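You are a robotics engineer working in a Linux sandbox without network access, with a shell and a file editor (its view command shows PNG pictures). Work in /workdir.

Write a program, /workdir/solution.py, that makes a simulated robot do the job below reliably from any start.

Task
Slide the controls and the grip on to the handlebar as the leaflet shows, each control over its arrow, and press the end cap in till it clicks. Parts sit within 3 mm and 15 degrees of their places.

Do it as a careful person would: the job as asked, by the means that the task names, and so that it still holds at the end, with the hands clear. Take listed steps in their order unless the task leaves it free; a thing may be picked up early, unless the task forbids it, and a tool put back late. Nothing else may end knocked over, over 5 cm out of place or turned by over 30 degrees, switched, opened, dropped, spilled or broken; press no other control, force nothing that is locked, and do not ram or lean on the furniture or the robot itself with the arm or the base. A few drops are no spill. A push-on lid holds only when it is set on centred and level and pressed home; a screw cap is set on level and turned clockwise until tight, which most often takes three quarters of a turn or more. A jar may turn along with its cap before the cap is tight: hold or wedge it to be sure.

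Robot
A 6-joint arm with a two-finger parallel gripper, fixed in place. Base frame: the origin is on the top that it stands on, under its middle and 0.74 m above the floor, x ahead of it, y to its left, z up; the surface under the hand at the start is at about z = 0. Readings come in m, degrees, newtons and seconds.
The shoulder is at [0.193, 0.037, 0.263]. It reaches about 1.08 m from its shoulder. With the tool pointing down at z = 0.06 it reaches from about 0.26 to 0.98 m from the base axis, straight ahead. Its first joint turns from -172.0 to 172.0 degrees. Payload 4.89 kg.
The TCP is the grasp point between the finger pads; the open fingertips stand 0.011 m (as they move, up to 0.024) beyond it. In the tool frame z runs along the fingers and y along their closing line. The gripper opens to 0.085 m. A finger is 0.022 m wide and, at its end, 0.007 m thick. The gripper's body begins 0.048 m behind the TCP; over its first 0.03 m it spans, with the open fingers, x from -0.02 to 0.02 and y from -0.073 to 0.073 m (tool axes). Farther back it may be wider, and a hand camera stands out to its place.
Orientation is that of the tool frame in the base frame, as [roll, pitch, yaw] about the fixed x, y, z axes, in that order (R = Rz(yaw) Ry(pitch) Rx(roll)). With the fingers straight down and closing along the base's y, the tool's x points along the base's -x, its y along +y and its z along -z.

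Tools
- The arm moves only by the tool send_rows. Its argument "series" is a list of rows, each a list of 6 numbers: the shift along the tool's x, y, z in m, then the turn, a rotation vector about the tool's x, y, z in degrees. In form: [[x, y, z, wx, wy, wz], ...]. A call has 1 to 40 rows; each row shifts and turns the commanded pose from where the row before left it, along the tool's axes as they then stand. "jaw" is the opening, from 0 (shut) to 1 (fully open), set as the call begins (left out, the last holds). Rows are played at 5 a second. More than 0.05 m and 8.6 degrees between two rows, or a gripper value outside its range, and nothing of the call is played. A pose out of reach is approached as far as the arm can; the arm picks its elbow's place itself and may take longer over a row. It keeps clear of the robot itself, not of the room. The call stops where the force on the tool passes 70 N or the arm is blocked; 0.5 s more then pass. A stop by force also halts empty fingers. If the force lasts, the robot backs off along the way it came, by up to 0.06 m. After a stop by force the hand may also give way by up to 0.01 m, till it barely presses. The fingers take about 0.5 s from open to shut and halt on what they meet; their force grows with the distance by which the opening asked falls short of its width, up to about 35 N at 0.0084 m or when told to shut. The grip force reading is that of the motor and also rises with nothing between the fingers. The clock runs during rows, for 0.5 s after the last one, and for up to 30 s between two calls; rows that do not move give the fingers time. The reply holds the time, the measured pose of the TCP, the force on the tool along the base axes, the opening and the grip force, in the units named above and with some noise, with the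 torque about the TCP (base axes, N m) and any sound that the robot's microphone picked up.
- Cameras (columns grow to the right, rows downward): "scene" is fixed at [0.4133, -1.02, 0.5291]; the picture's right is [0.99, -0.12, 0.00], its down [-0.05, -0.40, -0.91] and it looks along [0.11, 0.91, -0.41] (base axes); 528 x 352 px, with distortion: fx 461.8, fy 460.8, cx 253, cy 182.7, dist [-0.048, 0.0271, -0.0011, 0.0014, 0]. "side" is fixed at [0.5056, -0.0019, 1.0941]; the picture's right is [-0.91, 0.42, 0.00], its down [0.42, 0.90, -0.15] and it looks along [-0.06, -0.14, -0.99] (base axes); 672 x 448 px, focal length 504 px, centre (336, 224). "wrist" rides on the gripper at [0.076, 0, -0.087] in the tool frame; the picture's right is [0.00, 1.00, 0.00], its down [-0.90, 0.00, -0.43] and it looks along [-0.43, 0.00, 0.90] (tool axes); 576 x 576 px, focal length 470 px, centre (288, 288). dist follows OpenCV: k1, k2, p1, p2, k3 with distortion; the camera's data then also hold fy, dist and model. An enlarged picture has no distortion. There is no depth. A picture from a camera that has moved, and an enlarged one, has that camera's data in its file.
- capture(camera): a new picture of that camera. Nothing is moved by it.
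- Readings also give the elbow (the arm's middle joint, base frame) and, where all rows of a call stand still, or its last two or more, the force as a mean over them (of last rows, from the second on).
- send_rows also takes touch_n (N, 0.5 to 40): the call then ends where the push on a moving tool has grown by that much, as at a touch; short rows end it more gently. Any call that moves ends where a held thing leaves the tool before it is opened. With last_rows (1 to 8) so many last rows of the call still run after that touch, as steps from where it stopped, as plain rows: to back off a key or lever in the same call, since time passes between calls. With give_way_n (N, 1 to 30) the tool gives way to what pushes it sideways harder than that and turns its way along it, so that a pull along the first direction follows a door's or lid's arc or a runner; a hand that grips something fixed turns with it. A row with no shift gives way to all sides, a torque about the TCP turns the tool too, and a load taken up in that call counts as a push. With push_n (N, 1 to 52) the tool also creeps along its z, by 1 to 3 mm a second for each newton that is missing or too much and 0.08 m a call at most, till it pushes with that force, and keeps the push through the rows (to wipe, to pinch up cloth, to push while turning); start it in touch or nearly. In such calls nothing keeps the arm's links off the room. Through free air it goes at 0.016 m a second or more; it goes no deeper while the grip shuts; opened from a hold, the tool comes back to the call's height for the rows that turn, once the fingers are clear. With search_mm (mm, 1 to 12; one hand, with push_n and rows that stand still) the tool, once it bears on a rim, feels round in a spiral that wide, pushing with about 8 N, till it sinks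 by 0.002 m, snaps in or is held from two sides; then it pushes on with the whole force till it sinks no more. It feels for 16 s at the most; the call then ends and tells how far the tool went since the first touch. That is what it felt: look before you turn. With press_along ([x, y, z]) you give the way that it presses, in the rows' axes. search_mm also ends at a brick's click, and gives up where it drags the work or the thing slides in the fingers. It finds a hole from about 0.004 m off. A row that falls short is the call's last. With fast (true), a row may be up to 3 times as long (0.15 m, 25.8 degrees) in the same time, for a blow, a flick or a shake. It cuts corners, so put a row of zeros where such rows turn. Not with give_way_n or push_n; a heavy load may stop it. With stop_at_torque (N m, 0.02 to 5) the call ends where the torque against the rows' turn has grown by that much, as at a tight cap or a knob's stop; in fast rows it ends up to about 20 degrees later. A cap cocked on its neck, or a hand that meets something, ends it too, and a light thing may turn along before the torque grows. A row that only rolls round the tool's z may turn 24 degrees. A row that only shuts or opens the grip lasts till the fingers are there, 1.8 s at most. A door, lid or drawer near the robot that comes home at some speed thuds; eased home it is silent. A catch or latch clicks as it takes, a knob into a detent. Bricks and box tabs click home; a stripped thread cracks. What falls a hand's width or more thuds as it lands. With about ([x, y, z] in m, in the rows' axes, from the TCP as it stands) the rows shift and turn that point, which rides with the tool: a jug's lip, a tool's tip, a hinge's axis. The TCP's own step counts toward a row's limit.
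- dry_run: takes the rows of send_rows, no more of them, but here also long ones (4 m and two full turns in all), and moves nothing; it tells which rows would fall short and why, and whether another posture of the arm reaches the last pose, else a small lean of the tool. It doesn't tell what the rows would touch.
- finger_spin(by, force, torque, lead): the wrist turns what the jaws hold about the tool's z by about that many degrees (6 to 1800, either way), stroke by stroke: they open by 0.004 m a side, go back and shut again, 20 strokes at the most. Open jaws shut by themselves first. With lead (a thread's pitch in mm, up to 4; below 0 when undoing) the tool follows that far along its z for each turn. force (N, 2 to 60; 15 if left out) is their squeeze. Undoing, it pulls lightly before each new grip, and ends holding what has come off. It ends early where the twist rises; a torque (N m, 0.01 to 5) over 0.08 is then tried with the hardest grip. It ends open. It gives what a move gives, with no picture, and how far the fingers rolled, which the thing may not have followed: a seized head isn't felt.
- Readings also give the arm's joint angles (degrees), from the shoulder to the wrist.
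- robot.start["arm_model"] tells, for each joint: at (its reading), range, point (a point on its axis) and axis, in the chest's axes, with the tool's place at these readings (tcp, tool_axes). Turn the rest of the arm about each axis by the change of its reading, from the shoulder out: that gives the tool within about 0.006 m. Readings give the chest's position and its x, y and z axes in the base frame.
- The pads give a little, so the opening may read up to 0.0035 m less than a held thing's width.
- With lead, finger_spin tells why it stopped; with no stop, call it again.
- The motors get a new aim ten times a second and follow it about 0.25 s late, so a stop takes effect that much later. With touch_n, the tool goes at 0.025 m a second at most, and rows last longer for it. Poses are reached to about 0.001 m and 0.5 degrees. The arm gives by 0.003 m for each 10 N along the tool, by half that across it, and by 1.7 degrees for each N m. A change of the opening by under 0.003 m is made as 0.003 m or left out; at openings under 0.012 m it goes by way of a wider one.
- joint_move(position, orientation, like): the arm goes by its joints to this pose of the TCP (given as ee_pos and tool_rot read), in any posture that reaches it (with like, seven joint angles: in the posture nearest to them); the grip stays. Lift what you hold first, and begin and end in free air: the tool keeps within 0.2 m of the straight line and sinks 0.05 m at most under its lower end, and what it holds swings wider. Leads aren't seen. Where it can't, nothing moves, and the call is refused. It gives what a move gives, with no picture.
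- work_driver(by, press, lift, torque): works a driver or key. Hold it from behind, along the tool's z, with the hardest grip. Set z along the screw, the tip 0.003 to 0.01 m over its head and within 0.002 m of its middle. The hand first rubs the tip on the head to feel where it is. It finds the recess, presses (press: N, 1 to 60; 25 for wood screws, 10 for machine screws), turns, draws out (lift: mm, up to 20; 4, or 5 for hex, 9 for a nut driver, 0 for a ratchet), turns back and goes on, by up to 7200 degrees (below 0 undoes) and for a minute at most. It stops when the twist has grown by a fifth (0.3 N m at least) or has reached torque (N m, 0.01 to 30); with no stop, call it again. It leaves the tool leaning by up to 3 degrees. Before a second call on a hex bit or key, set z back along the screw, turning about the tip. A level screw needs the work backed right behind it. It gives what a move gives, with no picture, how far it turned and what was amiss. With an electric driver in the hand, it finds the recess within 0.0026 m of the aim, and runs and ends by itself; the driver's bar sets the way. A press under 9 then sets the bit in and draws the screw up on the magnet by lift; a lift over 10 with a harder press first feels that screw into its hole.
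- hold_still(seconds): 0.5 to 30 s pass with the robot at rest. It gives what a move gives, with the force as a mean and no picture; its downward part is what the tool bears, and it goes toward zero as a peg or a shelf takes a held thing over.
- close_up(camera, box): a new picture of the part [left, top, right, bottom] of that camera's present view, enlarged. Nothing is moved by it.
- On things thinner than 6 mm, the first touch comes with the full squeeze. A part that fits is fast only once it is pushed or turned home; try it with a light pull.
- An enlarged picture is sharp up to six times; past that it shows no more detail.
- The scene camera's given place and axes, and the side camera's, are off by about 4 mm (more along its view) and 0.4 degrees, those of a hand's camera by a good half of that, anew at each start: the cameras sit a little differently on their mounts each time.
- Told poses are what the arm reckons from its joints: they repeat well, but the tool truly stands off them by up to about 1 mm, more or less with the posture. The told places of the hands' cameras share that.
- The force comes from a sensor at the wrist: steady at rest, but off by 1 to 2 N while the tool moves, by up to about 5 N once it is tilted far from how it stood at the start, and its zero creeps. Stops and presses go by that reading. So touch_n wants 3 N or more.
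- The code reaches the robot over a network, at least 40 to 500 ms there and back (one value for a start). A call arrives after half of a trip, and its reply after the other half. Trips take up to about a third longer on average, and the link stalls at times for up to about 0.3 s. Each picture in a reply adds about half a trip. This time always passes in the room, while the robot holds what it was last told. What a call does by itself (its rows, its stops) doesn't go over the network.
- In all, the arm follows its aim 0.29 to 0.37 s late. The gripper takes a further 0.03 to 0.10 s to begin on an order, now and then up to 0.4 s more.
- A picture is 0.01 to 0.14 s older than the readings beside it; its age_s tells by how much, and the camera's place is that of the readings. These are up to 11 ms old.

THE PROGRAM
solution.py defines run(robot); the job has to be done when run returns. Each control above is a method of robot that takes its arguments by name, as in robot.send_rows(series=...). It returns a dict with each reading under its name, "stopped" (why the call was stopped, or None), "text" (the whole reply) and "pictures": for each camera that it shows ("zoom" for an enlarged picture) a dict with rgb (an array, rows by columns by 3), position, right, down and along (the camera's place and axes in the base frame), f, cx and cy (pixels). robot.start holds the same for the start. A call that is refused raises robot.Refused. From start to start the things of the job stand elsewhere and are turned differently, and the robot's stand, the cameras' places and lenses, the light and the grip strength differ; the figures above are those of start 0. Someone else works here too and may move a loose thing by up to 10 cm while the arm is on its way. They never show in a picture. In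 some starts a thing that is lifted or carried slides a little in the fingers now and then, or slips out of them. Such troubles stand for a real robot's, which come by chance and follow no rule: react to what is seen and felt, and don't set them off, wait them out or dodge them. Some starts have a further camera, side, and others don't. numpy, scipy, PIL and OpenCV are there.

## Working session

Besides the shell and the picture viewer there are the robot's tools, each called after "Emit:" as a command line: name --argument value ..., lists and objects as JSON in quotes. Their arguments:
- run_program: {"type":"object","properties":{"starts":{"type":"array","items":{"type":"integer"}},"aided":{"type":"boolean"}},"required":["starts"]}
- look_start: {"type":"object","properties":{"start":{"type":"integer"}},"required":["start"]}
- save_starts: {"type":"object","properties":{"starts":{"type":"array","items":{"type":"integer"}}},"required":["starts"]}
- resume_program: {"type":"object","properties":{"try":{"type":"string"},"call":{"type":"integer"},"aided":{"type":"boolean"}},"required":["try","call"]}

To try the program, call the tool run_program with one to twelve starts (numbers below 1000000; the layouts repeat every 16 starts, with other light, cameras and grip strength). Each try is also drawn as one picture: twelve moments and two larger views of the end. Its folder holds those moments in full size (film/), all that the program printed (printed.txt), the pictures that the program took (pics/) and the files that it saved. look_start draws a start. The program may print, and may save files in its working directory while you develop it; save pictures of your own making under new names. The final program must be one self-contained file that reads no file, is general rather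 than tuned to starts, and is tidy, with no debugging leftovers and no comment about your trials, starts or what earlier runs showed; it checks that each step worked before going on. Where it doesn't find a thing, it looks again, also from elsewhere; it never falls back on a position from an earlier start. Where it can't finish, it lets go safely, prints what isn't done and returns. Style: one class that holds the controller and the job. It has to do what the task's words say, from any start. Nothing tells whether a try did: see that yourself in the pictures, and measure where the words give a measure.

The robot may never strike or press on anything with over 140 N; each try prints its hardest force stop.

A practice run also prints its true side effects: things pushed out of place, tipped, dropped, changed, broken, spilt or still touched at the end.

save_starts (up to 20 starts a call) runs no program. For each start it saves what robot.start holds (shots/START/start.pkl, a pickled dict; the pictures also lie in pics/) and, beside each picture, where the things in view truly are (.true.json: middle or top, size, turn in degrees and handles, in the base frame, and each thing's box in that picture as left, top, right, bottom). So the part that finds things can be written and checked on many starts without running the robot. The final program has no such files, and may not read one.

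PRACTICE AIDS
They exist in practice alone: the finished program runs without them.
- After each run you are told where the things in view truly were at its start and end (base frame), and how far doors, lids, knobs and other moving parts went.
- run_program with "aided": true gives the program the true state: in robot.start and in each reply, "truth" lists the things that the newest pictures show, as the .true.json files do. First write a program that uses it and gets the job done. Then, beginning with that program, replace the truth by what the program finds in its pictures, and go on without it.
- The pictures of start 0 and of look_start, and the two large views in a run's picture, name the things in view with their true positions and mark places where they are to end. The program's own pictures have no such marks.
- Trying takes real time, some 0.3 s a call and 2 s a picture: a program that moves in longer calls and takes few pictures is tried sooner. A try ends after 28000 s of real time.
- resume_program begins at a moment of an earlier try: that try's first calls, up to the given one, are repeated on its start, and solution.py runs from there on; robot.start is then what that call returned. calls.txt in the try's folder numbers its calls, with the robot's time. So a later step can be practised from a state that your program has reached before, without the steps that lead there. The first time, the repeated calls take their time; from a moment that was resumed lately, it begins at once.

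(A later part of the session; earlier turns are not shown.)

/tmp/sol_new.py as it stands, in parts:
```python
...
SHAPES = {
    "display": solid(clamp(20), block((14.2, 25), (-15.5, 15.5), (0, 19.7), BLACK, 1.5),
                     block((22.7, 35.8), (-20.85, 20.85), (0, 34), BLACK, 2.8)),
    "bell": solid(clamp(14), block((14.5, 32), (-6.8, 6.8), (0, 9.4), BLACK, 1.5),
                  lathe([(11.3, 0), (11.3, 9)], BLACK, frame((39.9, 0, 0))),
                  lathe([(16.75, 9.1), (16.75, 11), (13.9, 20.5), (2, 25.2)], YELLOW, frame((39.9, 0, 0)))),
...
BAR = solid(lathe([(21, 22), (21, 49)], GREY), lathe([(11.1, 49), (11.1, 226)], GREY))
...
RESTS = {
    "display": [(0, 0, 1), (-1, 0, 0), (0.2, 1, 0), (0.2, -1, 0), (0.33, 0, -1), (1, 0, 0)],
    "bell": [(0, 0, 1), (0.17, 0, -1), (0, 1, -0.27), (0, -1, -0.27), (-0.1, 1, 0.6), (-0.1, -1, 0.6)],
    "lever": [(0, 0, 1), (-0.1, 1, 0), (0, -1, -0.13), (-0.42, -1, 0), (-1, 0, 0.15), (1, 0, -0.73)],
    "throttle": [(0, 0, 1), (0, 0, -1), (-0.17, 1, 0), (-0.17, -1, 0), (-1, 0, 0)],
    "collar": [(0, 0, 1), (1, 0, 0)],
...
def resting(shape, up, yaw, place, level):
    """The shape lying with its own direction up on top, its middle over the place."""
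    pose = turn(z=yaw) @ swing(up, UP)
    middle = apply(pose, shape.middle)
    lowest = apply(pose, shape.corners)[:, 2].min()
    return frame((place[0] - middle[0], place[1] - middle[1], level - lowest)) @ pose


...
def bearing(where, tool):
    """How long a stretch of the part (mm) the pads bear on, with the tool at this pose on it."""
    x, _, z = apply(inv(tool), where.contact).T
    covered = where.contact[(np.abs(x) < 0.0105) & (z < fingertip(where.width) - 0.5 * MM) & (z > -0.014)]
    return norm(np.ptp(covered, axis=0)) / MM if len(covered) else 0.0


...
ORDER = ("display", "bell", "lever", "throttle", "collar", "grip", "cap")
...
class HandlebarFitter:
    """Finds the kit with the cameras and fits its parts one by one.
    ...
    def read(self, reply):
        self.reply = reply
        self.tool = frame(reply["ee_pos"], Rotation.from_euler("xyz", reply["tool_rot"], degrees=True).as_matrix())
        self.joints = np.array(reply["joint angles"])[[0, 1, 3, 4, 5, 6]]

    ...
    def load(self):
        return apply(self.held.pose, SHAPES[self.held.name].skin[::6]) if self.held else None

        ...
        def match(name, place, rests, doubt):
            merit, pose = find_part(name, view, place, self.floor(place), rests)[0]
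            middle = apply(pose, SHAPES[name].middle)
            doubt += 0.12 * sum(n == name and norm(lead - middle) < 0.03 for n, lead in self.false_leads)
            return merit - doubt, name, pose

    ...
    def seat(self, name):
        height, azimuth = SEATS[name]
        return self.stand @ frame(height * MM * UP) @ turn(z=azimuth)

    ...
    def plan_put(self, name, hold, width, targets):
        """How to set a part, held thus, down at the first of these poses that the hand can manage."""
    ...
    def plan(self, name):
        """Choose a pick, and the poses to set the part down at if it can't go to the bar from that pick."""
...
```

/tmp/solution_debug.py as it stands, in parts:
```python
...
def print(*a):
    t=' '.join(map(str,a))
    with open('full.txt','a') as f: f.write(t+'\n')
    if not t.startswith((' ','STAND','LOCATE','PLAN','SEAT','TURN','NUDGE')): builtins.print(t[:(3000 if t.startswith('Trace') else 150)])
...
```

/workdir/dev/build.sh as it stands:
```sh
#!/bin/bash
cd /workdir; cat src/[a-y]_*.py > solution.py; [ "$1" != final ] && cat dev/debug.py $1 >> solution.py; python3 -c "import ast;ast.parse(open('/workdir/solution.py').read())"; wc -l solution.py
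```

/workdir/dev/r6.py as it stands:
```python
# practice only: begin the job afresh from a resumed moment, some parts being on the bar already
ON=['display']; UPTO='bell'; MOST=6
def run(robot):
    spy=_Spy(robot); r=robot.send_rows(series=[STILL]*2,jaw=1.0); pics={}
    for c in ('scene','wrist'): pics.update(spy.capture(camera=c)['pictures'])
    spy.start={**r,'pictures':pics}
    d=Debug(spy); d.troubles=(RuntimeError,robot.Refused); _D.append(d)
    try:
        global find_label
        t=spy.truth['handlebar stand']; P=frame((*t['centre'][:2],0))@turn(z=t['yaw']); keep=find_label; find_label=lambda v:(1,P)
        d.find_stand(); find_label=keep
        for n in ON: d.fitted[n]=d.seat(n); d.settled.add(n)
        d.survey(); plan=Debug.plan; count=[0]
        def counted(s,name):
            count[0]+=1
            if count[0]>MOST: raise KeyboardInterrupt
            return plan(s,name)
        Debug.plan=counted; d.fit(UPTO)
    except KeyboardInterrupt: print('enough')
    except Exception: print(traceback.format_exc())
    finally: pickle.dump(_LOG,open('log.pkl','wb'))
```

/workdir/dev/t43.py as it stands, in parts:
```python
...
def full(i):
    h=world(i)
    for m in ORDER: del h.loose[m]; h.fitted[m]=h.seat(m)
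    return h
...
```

```bash
cd /workdir; bash dev/build.sh dev/r6.py
```

```text
2119 solution.py
```

Emit:
resume_program --try "049_start61" --call 91 --aided true

```text
start 61: the program ran to its end; ended at 441 s after 85 calls; force stops 0; side effects: none; picture: runs/055_start61/film.png
truly, at the start (base frame, m): clip-on display middle [0.621, -0.261, 0.026], turned -80.0 degrees; bike bell middle [0.419, -0.165, 0.013], turned -1.0 degrees; cut-out brake lever middle [0.705, -0.41, 0.073], turned 144.0 degrees; blue paddle throttle middle [0.178, -0.199, 0.018], turned -110.0 degrees; grip collar middle [0.6, -0.364, 0.014], turned -29.0 degrees; rubber grip middle [0.185, -0.349, 0.054], turned -15.0 degrees; bar end cap middle [0.357, -0.529, 0.012], turned 121.0 degrees; handlebar stand middle [0.44, -0.335, 0.118], turned -180.0 degrees; handlebar kit board middle [0.44, -0.325, 0.004], turned -180.0 degrees
truly, at the end (base frame, m): clip-on display middle [0.44, -0.328, 0.066], turned 180.0 degrees; bike bell middle [0.458, -0.336, 0.082], turned 89.0 degrees; cut-out brake lever middle [0.706, -0.41, 0.073], turned 144.0 degrees; blue paddle throttle middle [0.178, -0.199, 0.018], turned -110.0 degrees; grip collar middle [0.6, -0.364, 0.014], turned -29.0 degrees; rubber grip middle [0.185, -0.349, 0.054], turned -15.0 degrees; bar end cap middle [0.357, -0.529, 0.012], turned 121.0 degrees; handlebar stand middle [0.44, -0.335, 0.118], turned -180.0 degrees; handlebar kit board middle [0.44, -0.325, 0.004], turned -180.0 degrees; handlebar leaflet middle [0.737, -0.578, 0.133], turned -179.0 degrees
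```

```bash
cd /workdir; f=$(ls -d runs/* | tail -1)/full.txt; sed -n '/FIT bell/,$p' $f | grep -v -E "^    #|spot time|HOLD|BAR" | cut -c1-170 | head -40; grep -E "STOP|HEARD" $f | cut -c1-150 | head -20
```

```text
  FIT bell call 26 t 307.0
LOCATE bell merit 0.89 share 0.75 [458.2, -93.2, 16.8] yaw -117.9 up [13.4, -0.0] tilt 166.6 TRUE [440.5, -127.9] z[-13.0, 29.0] yaw 62.0 tilt 168 (0.3s)
PLAN bell cost -12.9 lean -39 az -0 w 30.8 open 47 q [-56.0, 29.0, 140.0, 148.0, 56.0, -124.0] RESTAGE (12.0s)
  TAKE share [0.79] shift [0.5, -1.6, 0.2] w 0.0312
  SPOT bell 0.82 [545.7, -141.9, 0.0] yaw 0.0 up [0.0, 0.0] tilt 0.0 TRUE [546.0, -142.3] z[0.0, 26.0] yaw 1.0 tilt 0
LOCATE bell merit 0.81 share 0.66 [546.1, -141.6, -0.6] yaw 0.9 up [-0.0, 0.0] tilt 0.0 TRUE [546.0, -142.3] z[0.0, 26.0] yaw 1.0 tilt 0 (0.4s)
PLAN bell cost -3.3 lean 53 az 0 w 30.8 open 47 q [-22.0, 53.0, 80.0, 83.0, 108.0, -15.0] direct (6.5s)
  TAKE share [0.75] shift [-0.8, -0.7, 0.2] w 0.0308
  MOUNT cost 6.0 drop 14 lean 50 az 179 q [-42.0, 42.0, 89.0, 90.0, 121.0, -29.0]
  THREAD True [-0.2, -0.3, 219.7] yaw 180.0 up [0.0, 0.1] tilt 0.1
SEAT bell shares [0.85] [0.1, 1.4, 0.2] yaw -1.0 up [-3.8, 0.9] tilt 4.0 TRUE [440.0, -335.7] z[66.0, 97.0] yaw -1.0 tilt 4 (14s)
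    #44 t358 n13 {'touch_n': 3.5} p[548.1, -145.8, 29.9] F[0.4, 0.4, 1.1] w30.8 STOP row 13: touch  
```

```bash
cd /workdir; python3 - <<'E'
import glob,re,collections
res=collections.defaultdict(collections.Counter)
for f in sorted(glob.glob('runs/*/full.txt')):
    if int(f[5:8])<24: continue
    L=[l for l in open(f).read().split('\n') if not l.startswith('    #')]
    loc={}
    for i,l in enumerate(L):
        m=re.match(r'LOCATE (\w+) .*? up \[(.*?), (.*?)\] tilt ([\d.]+)',l)
        if m:
            import math
            u=[math.sin(math.radians(float(m.group(k)))) for k in (2,3)]+[math.cos(math.radians(float(m.group(4))))]
            k=max(range(3),key=lambda j:abs(u[j])); loc[m.group(1)]=('+' if u[k]>0 else '-')+'xyz'[k] if m.group(1) not in('collar','grip','cap') or k==2 else 'side'
        m=re.match(r'PLAN (\w+) cost.* w ([\d.]+) open',l)
        if m:
            n=m.group(1); out='ok'
            for x in L[i+1:i+5]:
                if x.startswith(n+':'): out=x[len(n)+2:][:26]; break
                if x.startswith(('LOCATE','  BAR','PLAN')): break
            res[n,loc.get(n),m.group(2)][out]+=1
for k in sorted(res,key=str): print(k,dict(res[k]))
E
cat > /tmp/rests.py <<'E'
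import sys,glob,pickle,time; sys.path.insert(0,'/tmp')
import numpy as np, sol_new as N
from sol_new import *
log=pickle.load(open('/workdir/runs/054_start61/log.pkl','rb'))
st=[e for e in log if e['kind']=='fit'][0]['state']
rng=np.random.default_rng(1)
for name in sys.argv[1:]:
  for up in RESTS[name][1:]:
    out=[]
    for k in range(2):
        d=N.HandlebarFitter.__new__(N.HandlebarFitter); d.__dict__.update(pickle.loads(pickle.dumps(st))); d.loose={}
        d.fitted={n:d.seat(n) for n in ORDER[:ORDER.index(name)]}
        d.loose[name]=resting(SHAPES[name],up,rng.uniform(0,360),np.array([rng.uniform(.42,.65),-.13,0]),0)
        p,tg=d.plan(name)
        if p is None: out.append('RAKE'); continue
        put=tg and d.plan_put(name,p.hold,p.width,tg)
        out.append(f"w{p.width*1000:.1f} bear{bearing(p.where,inv(p.hold)):.0f} -> {np.round(put.target[2,:3],1) if put else 'bar'}")
    print(name,up,out,flush=True)
E
(python3 /tmp/rests.py display bell collar > /tmp/a.txt &  python3 /tmp/rests.py lever throttle cap grip > /tmp/b.txt; wait); cat /tmp/a.txt /tmp/b.txt
```

```text
('bell', '+y', '77.9') {'ok': 1}
('bell', '+z', '30.8') {'ok': 34, "it isn't where it was": 1, 'dropped': 3, "the arm didn't arrive (sto": 2}
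('bell', '-y', '30.8') {'ok': 1}
('bell', '-z', '30.8') {'ok': 1}
('bell', '-z', '73.0') {"it isn't in the fingers as": 1, 'ok': 1}
('bell', '-z', '77.9') {"the fingers didn't shut on": 4}
('cap', '+z', '32.0') {'it sits too awkwardly in t': 1, 'ok': 24, "the arm didn't arrive (sto": 2, 'dropped': 2}
('cap', '-z', '32.0') {'ok': 3}
('cap', 'side', '32.0') {'ok': 6}
('collar', '+z', '34.8') {'ok': 29, "the bar's end can't be see": 1, 'dropped': 2}
('display', '+z', '30.8') {'ok': 24, "it isn't in the fingers as": 1, "it isn't where it was": 1, "the arm didn't arrive (sto": 3, 'dropped': 3}
('display', '+z', '41.8') {"it isn't in the fingers as": 2, 'ok': 16, "the arm didn't arrive (sto": 2}
('display', '-x', '30.8') {'ok': 4, "the arm didn't arrive (sto": 1, "it isn't in the fingers as": 1, "it isn't where it was": 1, 'it sits too awkwardly in t': 1}
('display', '-y', '20.0') {'ok': 1}
('display', '-y', '57.6') {"the arm didn't arrive (sto": 1, 'ok': 1}
('display', '-z', '30.8') {'there is no free way for t': 1, 'ok': 3}
('grip', '+z', '32.6') {'ok': 30}
('grip', 'side', '32.6') {'ok': 6, 'dropped': 1}
('lever', '+y', '10.4') {'ok': 6}
('lever', '+y', '20.0') {'ok': 1}
('lever', '+z', '10.4') {'ok': 4}
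('lever', '+z', '30.8') {'ok': 34, "the arm didn't arrive (sto": 2, 'dropped': 4}
('lever', '-x', '30.8') {'ok': 1}
('lever', '-y', '10.4') {'ok': 1}
('lever', '-y', '20.0') {'ok': 12}
('lever', '-y', '30.8') {'there is no free way for t': 1, 'ok': 1}
('throttle', '+y', '69.1') {'ok': 2}
('throttle', '+z', '38.7') {'ok': 38, "it isn't in the fingers as": 2, "the arm didn't arrive (sto": 2, 'dropped': 3}
('throttle', '-x', '38.7') {'ok': 2, "the bar's end can't be see": 1}
('throttle', '-y', '22.0') {'ok': 1}
('throttle', '-y', '69.1') {'ok': 3}
('throttle', '-z', '38.7') {'ok': 1, "it isn't where it was": 1}
display (-1, 0, 0) ['w30.8 bear16 -> bar', 'w30.8 bear16 -> bar']
display (0.2, 1, 0) ['w57.6 bear16 -> [0. 0. 1.]', 'w57.6 bear16 -> [0. 0. 1.]']
display (0.2, -1, 0) ['w57.6 bear16 -> [0. 0. 1.]', 'w57.6 bear16 -> [0. 0. 1.]']
display (0.33, 0, -1) ['w30.8 bear20 -> [-1.  0.  0.]', 'w30.8 bear20 -> [-1.  0.  0.]']
display (1, 0, 0) ['w41.8 bear22 -> bar', 'w41.8 bear23 -> bar']
bell (0.17, 0, -1) ['w77.9 bear7 -> [ 0.   1.  -0.3]', 'w77.9 bear7 -> [ 0.   1.  -0.3]']
bell (0, 1, -0.27) ['w14.0 bear30 -> [-0.1  0.9  0.5]', 'w77.9 bear8 -> [0. 0. 1.]']
bell (0, -1, -0.27) ['w77.9 bear8 -> [0. 0. 1.]', 'w14.0 bear30 -> [-0.1 -0.9  0.5]']
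bell (-0.1, 1, 0.6) ['w30.8 bear6 -> [0. 0. 1.]', 'w30.8 bear6 -> [0. 0. 1.]']
bell (-0.1, -1, 0.6) ['w77.9 bear8 -> [0. 0. 1.]', 'w77.9 bear8 -> [0. 0. 1.]']
collar (1, 0, 0) ['w34.8 bear6 -> bar', 'w34.8 bear6 -> bar']
lever (-0.1, 1, 0) ['w10.4 bear16 -> [0. 0. 1.]', 'w10.4 bear16 -> [0. 0. 1.]']
lever (0, -1, -0.13) ['w20.0 bear32 -> [0.9 0.  0.4]', 'w10.4 bear21 -> [0. 0. 1.]']
lever (-0.42, -1, 0) ['RAKE', 'w30.8 bear16 -> bar']
lever (-1, 0, 0.15) ['w30.8 bear16 -> bar', 'w30.8 bear16 -> bar']
lever (1, 0, -0.73) ['RAKE', 'RAKE']
throttle (0, 0, -1) ['w38.7 bear19 -> [-1.  0.  0.]', 'w38.7 bear19 -> [-1.  0.  0.]']
throttle (-0.17, 1, 0) ['w22.0 bear33 -> [-0.2  1.  -0. ]', 'w69.1 bear13 -> [0. 0. 1.]']
throttle (-0.17, -1, 0) ['w69.1 bear13 -> [0. 0. 1.]', 'w69.1 bear13 -> [0. 0. 1.]']
throttle (-1, 0, 0) ['w38.7 bear19 -> bar', 'w38.7 bear19 -> bar']
cap (0, 0, -1) ['w32.0 bear6 -> [1. 0. 0.]', 'w32.0 bear6 -> [1. 0. 0.]']
cap (1, 0, 0) ['w32.0 bear6 -> bar', 'w32.0 bear6 -> bar']
cap (1, 0, 0.67) ['w32.0 bear6 -> bar', 'w32.0 bear6 -> bar']
grip (1, 0, 0) ['w32.6 bear23 -> [0. 0. 1.]', 'w32.6 bear23 -> [0. 0. 1.]']
```

```bash
cd /workdir; ls; wc -l src/*.py; cat /tmp/rests.py; grep -n "def grasps" -A75 src/c_arm.py
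```

```text
dev
full.txt
pics
runs
shots
solution.py
src
start0
   201 src/a_geom.py
   327 src/b_vision.py
   232 src/c_arm.py
   412 src/d_job.py
   812 src/e_job.py
  1984 total
import sys,glob,pickle,time; sys.path.insert(0,'/tmp')
import numpy as np, sol_new as N
from sol_new import *
log=pickle.load(open('/workdir/runs/054_start61/log.pkl','rb'))
st=[e for e in log if e['kind']=='fit'][0]['state']
rng=np.random.default_rng(1)
for name in sys.argv[1:]:
  for up in RESTS[name][1:]:
    out=[]
    for k in range(2):
        d=N.HandlebarFitter.__new__(N.HandlebarFitter); d.__dict__.update(pickle.loads(pickle.dumps(st))); d.loose={}
        d.fitted={n:d.seat(n) for n in ORDER[:ORDER.index(name)]}
        d.loose[name]=resting(SHAPES[name],up,rng.uniform(0,360),np.array([rng.uniform(.42,.65),-.13,0]),0)
        p,tg=d.plan(name)
        if p is None: out.append('RAKE'); continue
        put=tg and d.plan_put(name,p.hold,p.width,tg)
        out.append(f"w{p.width*1000:.1f} bear{bearing(p.where,inv(p.hold)):.0f} -> {np.round(put.target[2,:3],1) if put else 'bar'}")
    print(name,up,out,flush=True)
164:def grasps(name):
165-    """(pinch, the tool's pose in the part's frame) for the ways in which the hand fits round a part."""
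166-    found = []
167-    for where in PINCHES[name]:
168-        y = where.closing / norm(where.closing)
169-        x = np.cross(y, -UP) / norm(y[:2]) if y[2] < 1 else np.array([1.0, 0, 0])
170-        hand = hand_at(round(where.width + 0.003, 4))
171-        for side, lean in itertools.product((0, 180), np.arange(-180, 180, 7.5)):
172-            if side and name in ROUND:
173-                continue
174-            tool = frame(where.centre, np.c_[x, y, np.cross(x, y)]) @ turn(z=side) @ turn(y=lean)
175-            tool = tool @ frame((0, 0, 0.0095 - fingertip(where.width)))
176-            if abs(lean) < 70 and y[2] < 1:
177-                lowest = 0.015 if name == "cap" else 0.002
178-                tool = raised(tool, max(0, lowest - apply(tool, hand.tips)[:, 2].min()))
179-            if box_gaps(apply(inv(tool), SHAPES[name].skin), hand.boxes).min() > 0.7 * MM:
180-                found.append((where, tool))
181-    return found
182-
183-
184-@functools.lru_cache(maxsize=None)
185-def nudges(name, sense):
186-    """The tool's poses, in a control's frame, at which the shut fingertips touch it so as to turn it in this sense."""
187-    boxes, tips, found = hand_at(0).boxes, [0, 1, 3, 4], []
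188-
189-    def gap(tool, chosen):
190-        return box_gaps(apply(inv(tool), SHAPES[name].skin), chosen).min()
191-
192-    for (x, z), lean, azimuth in itertools.product(FLANKS[name], (60, 75, 45, 30), range(0, 360, 20)):
193-        tool = hand_axes(azimuth, lean)
194-        tool[:3, 3] = np.array([x, -45 * sense, z]) * MM - (fingertip(0) - 0.004) * tool[:3, 2]
195-        for _ in range(6):
196-            tool[1, 3] += sense * gap(tool, boxes[tips])
197-        if abs(gap(tool, boxes[tips])) < 0.2 * MM and gap(tool, np.delete(boxes, tips, axis=0)) > 3 * MM \
198-                and gap(turn(z=-3 * sense) @ tool, boxes) > 1.2 * MM:
199-            found.append(tool)
200-    return found
201-
202-
203-def bearing(where, tool):
204-    """How long a stretch of the part (mm) the pads bear on, with the tool at this pose on it."""
205-    x, _, z = apply(inv(tool), where.contact).T
206-    covered = where.contact[(np.abs(x) < 0.0105) & (z < fingertip(where.width) - 0.5 * MM) & (z > -0.014)]
207-    return norm(np.ptp(covered, axis=0)) / MM if len(covered) else 0.0
208-
209-
210-def off_axis(where):
211-    """What it costs to hold a part by these places rather than close to its bore."""
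212-    return 0.3 * (norm(where.centre[:2]) / MM + max(0, where.width / MM - 45))
213-
214-
215-def fit_for_bar(name, where, grasp):
216-    """Whether a grasp keeps the camera on top and in sight of the end that goes on to the bar."""
217-    if name == "grip":
218-        return grasp[2, 2] < -0.96 and where.centre[2] > 0.06
219-    return grasp[2, 2] < -0.3 and grasp[2, 0] > -0.01 and where.width < 0.045 and where.closing[2] < 1
220-
221-
222-def twins(name, pose):
223-    """The poses that can't be told from this one."""
224-    if name not in ROUND:
225-        return [pose]
226-    up = pose[2, :3]
227-    if norm(up[:2]) > 0.05:
228-        pose = pose @ turn(z=heading(up))
229-    ends = [pose]
230-    if name != "cap":
231-        ends.append(pose @ frame(2 * SHAPES[name].middle * UP) @ turn(y=180))
232-    return [end @ turn(z=yaw) for end in ends for yaw in range(0, 360, 30)]
```

```bash
cd /workdir; grep -n "PINCHES" -A45 src/c_arm.py | head -120
```

```text
145:PINCHES = {
146-    "display": [pinch((29.2, 0, 21), (0, 1, 0), 41.8, (26, 0, 3), (26, 0, 31), (32.5, 0, 3), (32.5, 0, 31))]
147-    + round_pinches(30.8, 0, 20, 10) + lengthwise(-21.3, 36.3, 4, 2, 18) + endwise(15, 20),
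148-    "bell": round_pinches(30.8, 0, 14, 7, ASKEW) + lengthwise(-21.3, 56.6, 4, 9, 11) + endwise(15, 14)
149-    + [pinch((39.9, 0, 10), (0, 1, 0), 33.5, (39.9, 0, 7), (39.9, 0, 13))],
150-    "lever": round_pinches(30.8, 0, 20, 10, ASKEW) + lengthwise(-21.3, 55.4, 4, 2, 18) + endwise(15, 20)
151-    + [pinch((53, 0, 70), (1, 0, 0.04), 10.4, (53, -5, 58), (53, 5, 82))],
152-    "throttle": round_pinches(38.7, 0, 22, 11, ASKEW) + lengthwise(-19.35, 49.7, 7, 3, 18) + endwise(19, 22),
153-    "collar": round_pinches(34.8, 0, 10, 5) + endwise(17, 10),
154-    "grip": round_pinches(32.6, 0, 90, 76) + round_pinches(32, 0, 90, 45),
155-    "cap": round_pinches(32, 14, 22, 20) + round_pinches(16.6, 3, 14, 7),
156-}
157-
158-# Where a fingertip can push on a control's body to turn it on the bar, as (x, z).
159-FLANKS = {"display": [(30, 17), (37, 17), (37, 6)], "bell": [(40, 8), (47, 8), (54, 8), (42, 0), (50, 0)],
160-          "lever": [(46, 10), (54, 10)], "throttle": [(41, 10), (48, 10)]}
161-
162-
163-@functools.lru_cache(maxsize=None)
164-def grasps(name):
165-    """(pinch, the tool's pose in the part's frame) for the ways in which the hand fits round a part."""
166-    found = []
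167:    for where in PINCHES[name]:
168-        y = where.closing / norm(where.closing)
169-        x = np.cross(y, -UP) / norm(y[:2]) if y[2] < 1 else np.array([1.0, 0, 0])
170-        hand = hand_at(round(where.width + 0.003, 4))
171-        for side, lean in itertools.product((0, 180), np.arange(-180, 180, 7.5)):
172-            if side and name in ROUND:
173-                continue
174-            tool = frame(where.centre, np.c_[x, y, np.cross(x, y)]) @ turn(z=side) @ turn(y=lean)
175-            tool = tool @ frame((0, 0, 0.0095 - fingertip(where.width)))
176-            if abs(lean) < 70 and y[2] < 1:
177-                lowest = 0.015 if name == "cap" else 0.002
178-                tool = raised(tool, max(0, lowest - apply(tool, hand.tips)[:, 2].min()))
179-            if box_gaps(apply(inv(tool), SHAPES[name].skin), hand.boxes).min() > 0.7 * MM:
180-                found.append((where, tool))
181-    return found
182-
183-
184-@functools.lru_cache(maxsize=None)
185-def nudges(name, sense):
186-    """The tool's poses, in a control's frame, at which the shut fingertips touch it so as to turn it in this sense."""
187-    boxes, tips, found = hand_at(0).boxes, [0, 1, 3, 4], []
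188-
189-    def gap(tool, chosen):
190-        return box_gaps(apply(inv(tool), SHAPES[name].skin), chosen).min()
191-
192-    for (x, z), lean, azimuth in itertools.product(FLANKS[name], (60, 75, 45, 30), range(0, 360, 20)):
193-        tool = hand_axes(azimuth, lean)
194-        tool[:3, 3] = np.array([x, -45 * sense, z]) * MM - (fingertip(0) - 0.004) * tool[:3, 2]
195-        for _ in range(6):
196-            tool[1, 3] += sense * gap(tool, boxes[tips])
197-        if abs(gap(tool, boxes[tips])) < 0.2 * MM and gap(tool, np.delete(boxes, tips, axis=0)) > 3 * MM \
198-                and gap(turn(z=-3 * sense) @ tool, boxes) > 1.2 * MM:
199-            found.append(tool)
200-    return found
201-
202-
203-def bearing(where, tool):
204-    """How long a stretch of the part (mm) the pads bear on, with the tool at this pose on it."""
205-    x, _, z = apply(inv(tool), where.contact).T
206-    covered = where.contact[(np.abs(x) < 0.0105) & (z < fingertip(where.width) - 0.5 * MM) & (z > -0.014)]
207-    return norm(np.ptp(covered, axis=0)) / MM if len(covered) else 0.0
208-
209-
210-def off_axis(where):
211-    """What it costs to hold a part by these places rather than close to its bore."""
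212-    return 0.3 * (norm(where.centre[:2]) / MM + max(0, where.width / MM - 45))
```

```bash
cd /workdir; sed -n 1,162p src/c_arm.py; sed -n 1,201p src/a_geom.py
```

```text
# ----------------------------------------------------------------------------- arm and hand

SHOULDER = np.array([0.06, 0.0, 0.263])
UPPER_ARM, FOREARM, WRIST_SIDE, WRIST_LINK, HAND_LENGTH = 0.425, 0.392, 0.134, 0.1, 0.242
JOINT_RANGE = np.array([[-167, 167], [-92, 109], [14, 158], [-63, 270], [12, 168], [-171, 171]])
OPEN = 0.085
CAMERA_SLANT = 25.5


def arm_at(joints):
    """The tool's pose at these joint angles, and balls (x, y, z, radius) that cover the arm."""
    swivel, lift, bend, pitch, side, roll = np.radians(joints)
    out = np.array([np.cos(swivel), np.sin(swivel), 0])
    left = np.array([-out[1], out[0], 0])
    elbow = SHOULDER + UPPER_ARM * (np.sin(lift) * out + np.cos(lift) * UP)
    forward = np.sin(lift + bend) * out + np.cos(lift + bend) * UP
    wrist = elbow + FOREARM * forward
    slope = lift + bend - pitch
    link = np.cos(slope) * out - np.sin(slope) * UP
    normal = np.sin(slope) * out + np.cos(slope) * UP
    z = np.cos(side) * left - np.sin(side) * normal
    across = np.sin(side) * left + np.cos(side) * normal
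    x = -np.cos(roll) * link + np.sin(roll) * across
    y = np.cos(roll) * across + np.sin(roll) * link
    knee = wrist + WRIST_SIDE * left
    palm = knee + WRIST_LINK * link
    limbs = [(elbow + 0.138 * left, (SHOULDER + elbow) / 2 + 0.138 * left, 0.058, 4),
             (elbow, wrist + 0.02 * forward, 0.059, 10), (wrist, knee, 0.062, 4),
             (knee - 0.02 * link, palm - 0.02 * z, 0.058, 4), (palm, palm + 0.11 * z, 0.048, 5)]
    balls = np.concatenate([np.linspace([*a, r], [*b, r], n) for a, b, r, n in limbs])
    return frame(palm + HAND_LENGTH * z, np.c_[x, y, z]), balls


def joints_for(tool):
    """The joint angles, elbow up, that put the tool at this pose; None if it is out of reach."""
    x, z = tool[:3, 0], tool[:3, 2]
    palm = tool[:3, 3] - HAND_LENGTH * z - SHOULDER
    if norm(palm[:2]) < 0.2:
        return None
    swivel = np.arctan2(palm[1], palm[0]) - np.arcsin(WRIST_SIDE / norm(palm[:2]))
    out = np.array([np.cos(swivel), np.sin(swivel), 0])
    left = np.array([-out[1], out[0], 0])
    side = np.arccos(np.clip(z @ left, -1, 1))
    slope = np.arctan2(-z @ out, -z[2])
    link = np.cos(slope) * out - np.sin(slope) * UP
    roll = np.arctan2(-x @ np.cross(z, link), -x @ link)
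    wrist = palm - WRIST_LINK * link
    cosine = ((wrist @ out) ** 2 + wrist[2] ** 2 - UPPER_ARM ** 2 - FOREARM ** 2) / (2 * UPPER_ARM * FOREARM)
    if abs(cosine) >= 1:
        return None
    bend = np.arccos(cosine)
    lift = np.arctan2(wrist @ out, wrist[2]) - np.arctan2(FOREARM * np.sin(bend), UPPER_ARM + FOREARM * cosine)
    joints = np.degrees([swivel, lift, bend, lift + bend - slope, side, roll])
    return joints if np.all((joints > JOINT_RANGE[:, 0]) & (joints < JOINT_RANGE[:, 1])) else None


def joint_ways(start, goal):
    """Ways from one set of joint angles to another: lifted more and more at the ends, then by roundabouts."""
    lifts = [np.array([0, -a, b, b - a, 0, 0]) for a, b in (
        (0, 0), (3, -4), (8, 0), (6, -9), (16, 0), (10, -14), (26, 0), (20, -25), (36, 0), (30, 25), (45, 10))]
    ways = [[start, start + a, goal + b, goal] for a, b in itertools.product(lifts, repeat=2)]
    ways.sort(key=lambda way: np.abs(np.diff(way, axis=0) * (1, 1, 1, 0.6, 0.6, 0.6)).max(axis=1).sum())
    swerves = np.random.default_rng(0).normal((0, -25, 0, -25, 0, 0), (15, 15, 20, 25, 20, 40), (50, 6))
    return ways + [[start, start + lifts[k % 5], (start + goal) / 2 + swerve, goal + lifts[k // 5 % 5], goal]
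                   for k, swerve in enumerate(swerves)]


def fingertip(opening):
    """How far the fingertips stand beyond the TCP."""
    return (24 - 0.925 * (57.15 - np.sqrt(57.15 ** 2 - (opening / MM / 2 - 5) ** 2))) * MM


@functools.lru_cache(maxsize=None)
def hand_at(opening):
    """Boxes that cover the hand, points on them, and the fingers alone as points and as a shape."""
    gap, tip = opening / MM / 2, fingertip(opening) / MM
    finger = np.array([[(-11, 11), (gap, gap + 7), (tip - 37.5, tip)],
                       [(-10, 10), (gap + 7, gap + 14), (tip - 37.5, tip - 7)],
                       [(-15, 15), (gap + 2, gap + 26), (tip - 55, tip - 37.5)]])
    mirrored = finger.copy()
    mirrored[:, 1] = -finger[:, 1, ::-1]
    knuckle = 63 + gap / 4
    boxes = np.concatenate([finger, mirrored, [
        [(-20, 20), (-knuckle, knuckle), (-95, tip - 70)], [(-20, 20), (-gap - 34, gap + 34), (-60, tip - 55)],
        [(-38, 38), (-38, 38), (-130, -88)], [(-56, -30), (-19, 19), (-120, -80)],
        [(35, 65), (-8, 8), (-125, -98)], [(62, 90), (-16, 16), (-115, -80)], [(62, 100), (-16, 16), (-115, -92)]]])

    def edges(chosen, count):
        corners = np.array([list(itertools.product(*box)) for box in chosen]) * MM
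        pairs = [(i, i | bit) for i in range(8) for bit in (1, 2, 4) if not i & bit]
        return np.concatenate([np.linspace(corners[:, i], corners[:, j], count).reshape(-1, 3) for i, j in pairs])

    tips = np.unique(edges(boxes[[0, 1, 3, 4]], 5), axis=0)
    tips = tips[tips[:, 2] > (tip - 20) * MM]
    return SimpleNamespace(
        boxes=boxes * MM, tips=tips, points=np.r_[tips, np.unique(edges(boxes, 3), axis=0)],
        shape=solid(*[block(*box, GREY) for box in boxes[:8]], spacing=200))


def box_gaps(points, boxes):
    """Each point's distance from the nearest of the boxes, below zero inside one."""
    beyond = np.maximum(boxes[:, :, 0] - points[:, None], points[:, None] - boxes[:, :, 1])
    outside = np.sqrt(np.sum(np.maximum(beyond, 0) ** 2, axis=2))
    return np.min(outside + np.minimum(beyond.max(axis=2), 0), axis=1)


# Table, board, back wall and side wall in the kit's frame; the stand's plate in its own; the
# leaflet leaning behind the board; the robot's pedestal and mast in the base frame.
BENCH = np.array([[(-2, 2), (-2, 2), (-1, 0)], [(-0.3115, 0.3115), (-0.1315, 0.1115), (-1, 0.009)],
                  [(-2, 2), (0.33, 1), (0, 2)], [(0.6, 1), (-2, 2), (0, 2)], [(-1, -0.55), (-0.02, 1), (0, 0.13)]])
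PLATE = np.array([[(-0.074, 0.074), (-0.074, 0.074), (-1, LABEL_TOP)]])
LEAFLET = np.array([[(-0.55, -0.027), (0, 0.4), (-0.1, 0.335)]])
LEAFLET_POSE = frame((0, 0.128, 0)) @ turn(x=-34)
PEDESTAL = np.array([[(-0.12, 0.154), (-0.219, 0.125), (0.06, 0.103)], [(-0.115, 0.115), (-0.115, 0.115), (0, 0.06)],
                     [(-0.109, -0.059), (-0.198, -0.148), (0, 2)], [(-0.03, 0.15), (-0.09, 0.09), (0, 0.34)]])


# ----------------------------------------------------------------------------------- grasps

def pinch(centre, closing, width, *contact):
    """Two opposite places on a part: their middle, the closing line, and where the pads bear (mm)."""
    line = np.concatenate([np.linspace(a, b, 21) for a, b in zip(contact[::2], contact[1::2])])
    return SimpleNamespace(centre=np.array(centre) * MM, closing=np.array(closing, float),
                           width=width * MM, contact=line * MM)


def round_pinches(width, low, high, centre, azimuths=(0,)):
    return [pinch((0, 0, centre), turn(z=a)[:3, 1], width, (0, 0, low), (0, 0, high)) for a in azimuths]


def lengthwise(low, high, half_width, bottom, top):
    x, z = (low + high) / 2, (bottom + top) / 2
    contact = (x, 0, bottom), (x, 0, top), (x, -half_width, z), (x, half_width, z)
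    return [pinch((x, 0, z), (1, 0, 0), high - low, *contact)]


def endwise(radius, height):
    z = height / 2
    return [pinch((0, 0, z), (0, 0, 1), height, (0, -radius, z), (0, radius, z), (-radius, 0, z), (radius, 0, z))]


ASKEW = (0, -20, 20, -38, 38)
PINCHES = {
    "display": [pinch((29.2, 0, 21), (0, 1, 0), 41.8, (26, 0, 3), (26, 0, 31), (32.5, 0, 3), (32.5, 0, 31))]
    + round_pinches(30.8, 0, 20, 10) + lengthwise(-21.3, 36.3, 4, 2, 18) + endwise(15, 20),
    "bell": round_pinches(30.8, 0, 14, 7, ASKEW) + lengthwise(-21.3, 56.6, 4, 9, 11) + endwise(15, 14)
    + [pinch((39.9, 0, 10), (0, 1, 0), 33.5, (39.9, 0, 7), (39.9, 0, 13))],
    "lever": round_pinches(30.8, 0, 20, 10, ASKEW) + lengthwise(-21.3, 55.4, 4, 2, 18) + endwise(15, 20)
    + [pinch((53, 0, 70), (1, 0, 0.04), 10.4, (53, -5, 58), (53, 5, 82))],
    "throttle": round_pinches(38.7, 0, 22, 11, ASKEW) + lengthwise(-19.35, 49.7, 7, 3, 18) + endwise(19, 22),
    "collar": round_pinches(34.8, 0, 10, 5) + endwise(17, 10),
    "grip": round_pinches(32.6, 0, 90, 76) + round_pinches(32, 0, 90, 45),
    "cap": round_pinches(32, 14, 22, 20) + round_pinches(16.6, 3, 14, 7),
}

# Where a fingertip can push on a control's body to turn it on the bar, as (x, z).
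FLANKS = {"display": [(30, 17), (37, 17), (37, 6)], "bell": [(40, 8), (47, 8), (54, 8), (42, 0), (50, 0)],
          "lever": [(46, 10), (54, 10)], "throttle": [(41, 10), (48, 10)]}


"""Fit the handlebar kit: display, bell, brake lever, throttle, collar, grip and end cap.

Poses are 4x4 matrices in metres; shapes are written in millimetres.  A part's frame has its
origin in the middle of its bore's lower end, z along the bore and x towards its body.  The
stand's frame lies on the table under the bar, with x along the THROTTLE arrow.
"""
import collections
import functools
import heapq
import itertools
from types import SimpleNamespace

import cv2
import numpy as np
from numpy.linalg import inv, norm
from scipy.optimize import minimize
from scipy.spatial import ConvexHull, cKDTree
from scipy.spatial.transform import Rotation

MM = 0.001
UP = np.array([0.0, 0.0, 1.0])


# ------------------------------------------------------------------------------------ poses

def frame(origin=(0, 0, 0), axes=np.eye(3)):
    pose = np.eye(4)
    pose[:3, :3], pose[:3, 3] = axes, origin
    return pose


def turn(x=0.0, y=0.0, z=0.0):
    """The pose turned by this rotation vector, in degrees."""
    return frame(axes=cv2.Rodrigues(np.radians([x, y, z], dtype=float))[0])


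def twist(step):
    """The pose of a shift (m) and a rotation vector (degrees), as in a row."""
    return frame(step[:3]) @ turn(*step[3:6])


def step_between(start, end):
    """The shift and the rotation vector from one pose to another, in the first one's axes."""
    change = inv(start) @ end
    return np.r_[change[:3, 3], Rotation.from_matrix(change[:3, :3]).as_rotvec(degrees=True)]


def apply(pose, points):
    return np.asarray(points) @ pose[:3, :3].T + pose[:3, 3]


def raised(pose, height):
    return frame(height * UP) @ pose


def heading(vector):
    return np.degrees(np.arctan2(vector[1], vector[0]))


def angle(a, b):
    return np.degrees(np.arccos(np.clip(np.dot(a, b) / (norm(a) * norm(b)), -1, 1)))


def swing(a, b):
    """The shortest turn that takes direction a to direction b."""
    axis = np.cross(a, b)
    return turn(*angle(a, b) * (axis / norm(axis) if norm(axis) > 1e-9 else np.array([0, 1, 0])))


def hand_axes(azimuth, lean):
    """A hand with its camera towards the azimuth and its body leaning away from that side."""
    return turn(z=azimuth) @ turn(x=180) @ turn(y=lean)


# ----------------------------------------------------------------------------------- shapes

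PLAIN, BLACK, YELLOW, BROWN, RED, BLUE, GREEN, GREY = range(8)
FAMILY = np.array([PLAIN, BLACK, RED, RED, RED, BLUE, GREEN, GREY])


def block(x, y, z, colour, bevel=0.0):
    """A box with rounded edges, as a list of one convex piece."""
    ball = np.array([d for d in itertools.product((-1, 0, 1), repeat=3) if any(d)], float)
    ball *= bevel / norm(ball, axis=1, keepdims=True)
    core = itertools.product(*[(low + bevel, high - bevel) for low, high in (x, y, z)])
    return [(np.concatenate([corner + ball for corner in core]), colour)]


def circle(radius, z, count=32):
    around = np.linspace(0, 2 * np.pi, count + 1)
    return np.c_[radius * np.cos(around), radius * np.sin(around), np.full(count + 1, z)]


def lathe(profile, colour, place=np.eye(4)):
    """A convex body of revolution from (radius, height) pairs."""
    return [(apply(place, np.concatenate([circle(r, z) for r, z in profile])), colour)]


def tube(inner, outer, height, colour, base=0.0, bevel=0.0):
    wall = [(inner, 0), (inner, height), (outer, bevel), (outer, height - bevel), (outer - bevel, 0),
            (outer - bevel, height)]
    rims = np.array([circle(r, base + z) for r, z in wall])
    return [(rims[:, k:k + 2].reshape(-1, 3), colour) for k in range(rims.shape[1] - 1)]


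def strip(path, half_x, half_y, colour):
    """A bent bar along (x, z) points."""
    cuts = [[(x + a, b, z) for a in (-half_x, half_x) for b in (-half_y, half_y)] for x, z in path]
    return [(np.array(low + high, float), colour) for low, high in zip(cuts, cuts[1:])]


def solid(*groups, spacing=2.5):
    """Join convex pieces into a shape with corners for drawing and skin points for touching."""
    corners, colours, skin = [], [], []
    for points, colour in itertools.chain(*groups):
        points = np.unique(np.round(points, 3), axis=0)
        hull = ConvexHull(points)
        corners.append(points[hull.vertices] * MM)
        colours.append(colour)
        for a, b, c in points[hull.simplices]:
            n = int(max(norm(b - a), norm(c - a), norm(c - b)) / spacing) + 1
            i, j = np.triu_indices(n + 1)
            skin.append(a + np.outer(i / n, b - a) + np.outer(1 - j / n, c - a))
    skin = np.concatenate(skin)
    skin = skin[np.unique(np.round(skin / spacing), axis=0, return_index=True)[1]] * MM
    ends = np.cumsum([0] + [len(c) for c in corners])
    coloured = np.concatenate([c for c, colour in zip(corners, colours) if colour != GREY] or corners)
    return SimpleNamespace(
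        corners=np.concatenate(corners), spans=list(zip(ends, ends[1:])), colours=colours,
        centres=np.array([c.mean(0) for c in corners]), skin=skin,
        middle=(coloured.min(0) + coloured.max(0)) / 2, radius=norm(np.ptp(coloured, axis=0)) / 2)


def squashed(shape, share):
    """The shape as it looks when it is pressed to this share of its width along y."""
    return SimpleNamespace(**{**vars(shape), "corners": shape.corners * (1, share, 1)})


def clamp(height):
    """The clamp ring that three of the controls share, with its screw lug."""
    return tube(11.4, 15.4, height, BLACK) + block((-21.3, -14), (-4.85, 4.85), (0.9, height - 0.9), BLACK, 1)


def arrow(azimuth, colour):
    """One quarter of the stand's label: an arrow and the dark border beyond it."""
    z = (22, 22.1)
    flat = [(x, y, level) for x, y in ((25.4, -15.2), (25.4, 15.2), (46.75, 0)) for level in z]
    pieces = [(np.array(flat), colour)] + block((70.4, 72), (-72, 72), z, BLACK) + block((72, 73), (-73, 73), z, GREY)
    return [(apply(turn(z=azimuth), points), shade) for points, shade in pieces]


BLADE = [(49, 20), (55, 30), (56.5, 40), (55.3, 50), (53.3, 60), (52, 78), (53, 90), (55.5, 100), (63, 122), (64, 129)]
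SHAPES = {
    "display": solid(clamp(20), block((14.2, 25), (-15.5, 15.5), (0, 19.7), BLACK, 1.5),
                     block((22.7, 35.8), (-20.85, 20.85), (0, 34), BLACK, 2.8)),
    "bell": solid(clamp(14), block((14.5, 32), (-6.8, 6.8), (0, 9.4), BLACK, 1.5),
                  lathe([(11.3, 0), (11.3, 9)], BLACK, frame((39.9, 0, 0))),
                  lathe([(16.75, 9.1), (16.75, 11), (13.9, 20.5), (2, 25.2)], YELLOW, frame((39.9, 0, 0)))),
    "lever": solid(clamp(20), block((14.5, 55.4), (-7.55, 7.55), (0, 19.8), BLACK, 1.5),
                   lathe([(4.7, 7), (4.7, 19.6)], YELLOW, frame((27.9, 0, 10.4)) @ turn(x=-90)),
                   strip(BLADE, 4.6, 5.5, GREY)),
    "throttle": solid(tube(11.4, 19.35, 8.55, BLACK), tube(11.4, 19.35, 8.55, BLACK, 13.45),
                      tube(11.4, 19, 4.9, BLACK, 8.55), tube(19, 19.35, 4.9, BLUE, 8.55),
                      block((18, 33), (-5.8, 5.8), (0, 20.2), BLACK, 1.5),
                      block((31.2, 49.7), (-10.8, 10.8), (0, 20.5), BLUE, 3.6)),
    "collar": solid(tube(11.4, 17.4, 10, RED, bevel=0.7)),
    "grip": solid(lathe([(16.3, 0), (16.3, 5)], BROWN), lathe([(15.6, 5), (15.6, 84)], BROWN),
                  lathe([(16.3, 84), (16.3, 90)], BROWN),
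                  lathe([(11.4, -0.02), (11.4, 0)], BLACK), lathe([(11.4, 90), (11.4, 90.02)], BLACK)),
    "cap": solid(lathe([(7, 0), (8.3, 3), (8.3, 14)], RED), lathe([(15.95, 14), (15.95, 21.8), (14, 24)], RED)),
}
# The polished walls of the red parts mirror what is round them, so close views go by their faces alone.
FACES = {
    **SHAPES,
    "collar": solid(tube(11.4, 17.2, 0.1, RED), tube(11.4, 17.4, 9.2, GREY, 0.4), tube(11.4, 17.2, 0.1, RED, 9.9)),
    "cap": solid(lathe([(7, 0), (8.3, 3), (8.3, 14)], RED), lathe([(15.95, 14), (15.95, 14.1)], RED),
                 lathe([(15.95, 14.1), (15.95, 21.8)], GREY), lathe([(15.95, 21.8), (14, 24)], RED)),
}
# The rims round their top faces, as (radius, height), the sharper one first.
RIMS = {"collar": [(11.5, 10), (17.35, 9.8)], "cap": [(14, 24), (16, 22)]}
ARROWS = {BLUE: 0, BLACK: 90, YELLOW: 180, GREEN: 270}
BAR = solid(lathe([(21, 22), (21, 49)], GREY), lathe([(11.1, 49), (11.1, 226)], GREY))
LABEL = solid(*[arrow(azimuth, colour) for colour, azimuth in ARROWS.items()], spacing=50)
BORE = solid(lathe([(8.9, 225.95), (8.9, 226)], BLACK))
LABEL_TOP = 22 * MM
BAR_TOP = 226 * MM
ROUND = ("collar", "grip", "cap")
MARKS = {"display": [BLACK], "bell": [YELLOW, BLACK], "lever": [BLACK], "throttle": [BLUE, BLACK],
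         "collar": [RED], "grip": [BROWN], "cap": [RED]}
# The ways a part can lie, each as the direction of its own frame that is then on top.
RESTS = {
    "display": [(0, 0, 1), (-1, 0, 0), (0.2, 1, 0), (0.2, -1, 0), (0.33, 0, -1), (1, 0, 0)],
    "bell": [(0, 0, 1), (0.17, 0, -1), (0, 1, -0.27), (0, -1, -0.27), (-0.1, 1, 0.6), (-0.1, -1, 0.6)],
    "lever": [(0, 0, 1), (-0.1, 1, 0), (0, -1, -0.13), (-0.42, -1, 0), (-1, 0, 0.15), (1, 0, -0.73)],
    "throttle": [(0, 0, 1), (0, 0, -1), (-0.17, 1, 0), (-0.17, -1, 0), (-1, 0, 0)],
    "collar": [(0, 0, 1), (1, 0, 0)],
    "grip": [(0, 0, 1), (1, 0, 0)],
    "cap": [(0, 0, 1), (0, 0, -1), (1, 0, 0), (1, 0, 0.67)],
}
# Set down on its ring's edge like this, a part tips over on to its foot.
TIPPING = (1, 0, 0.4)
```

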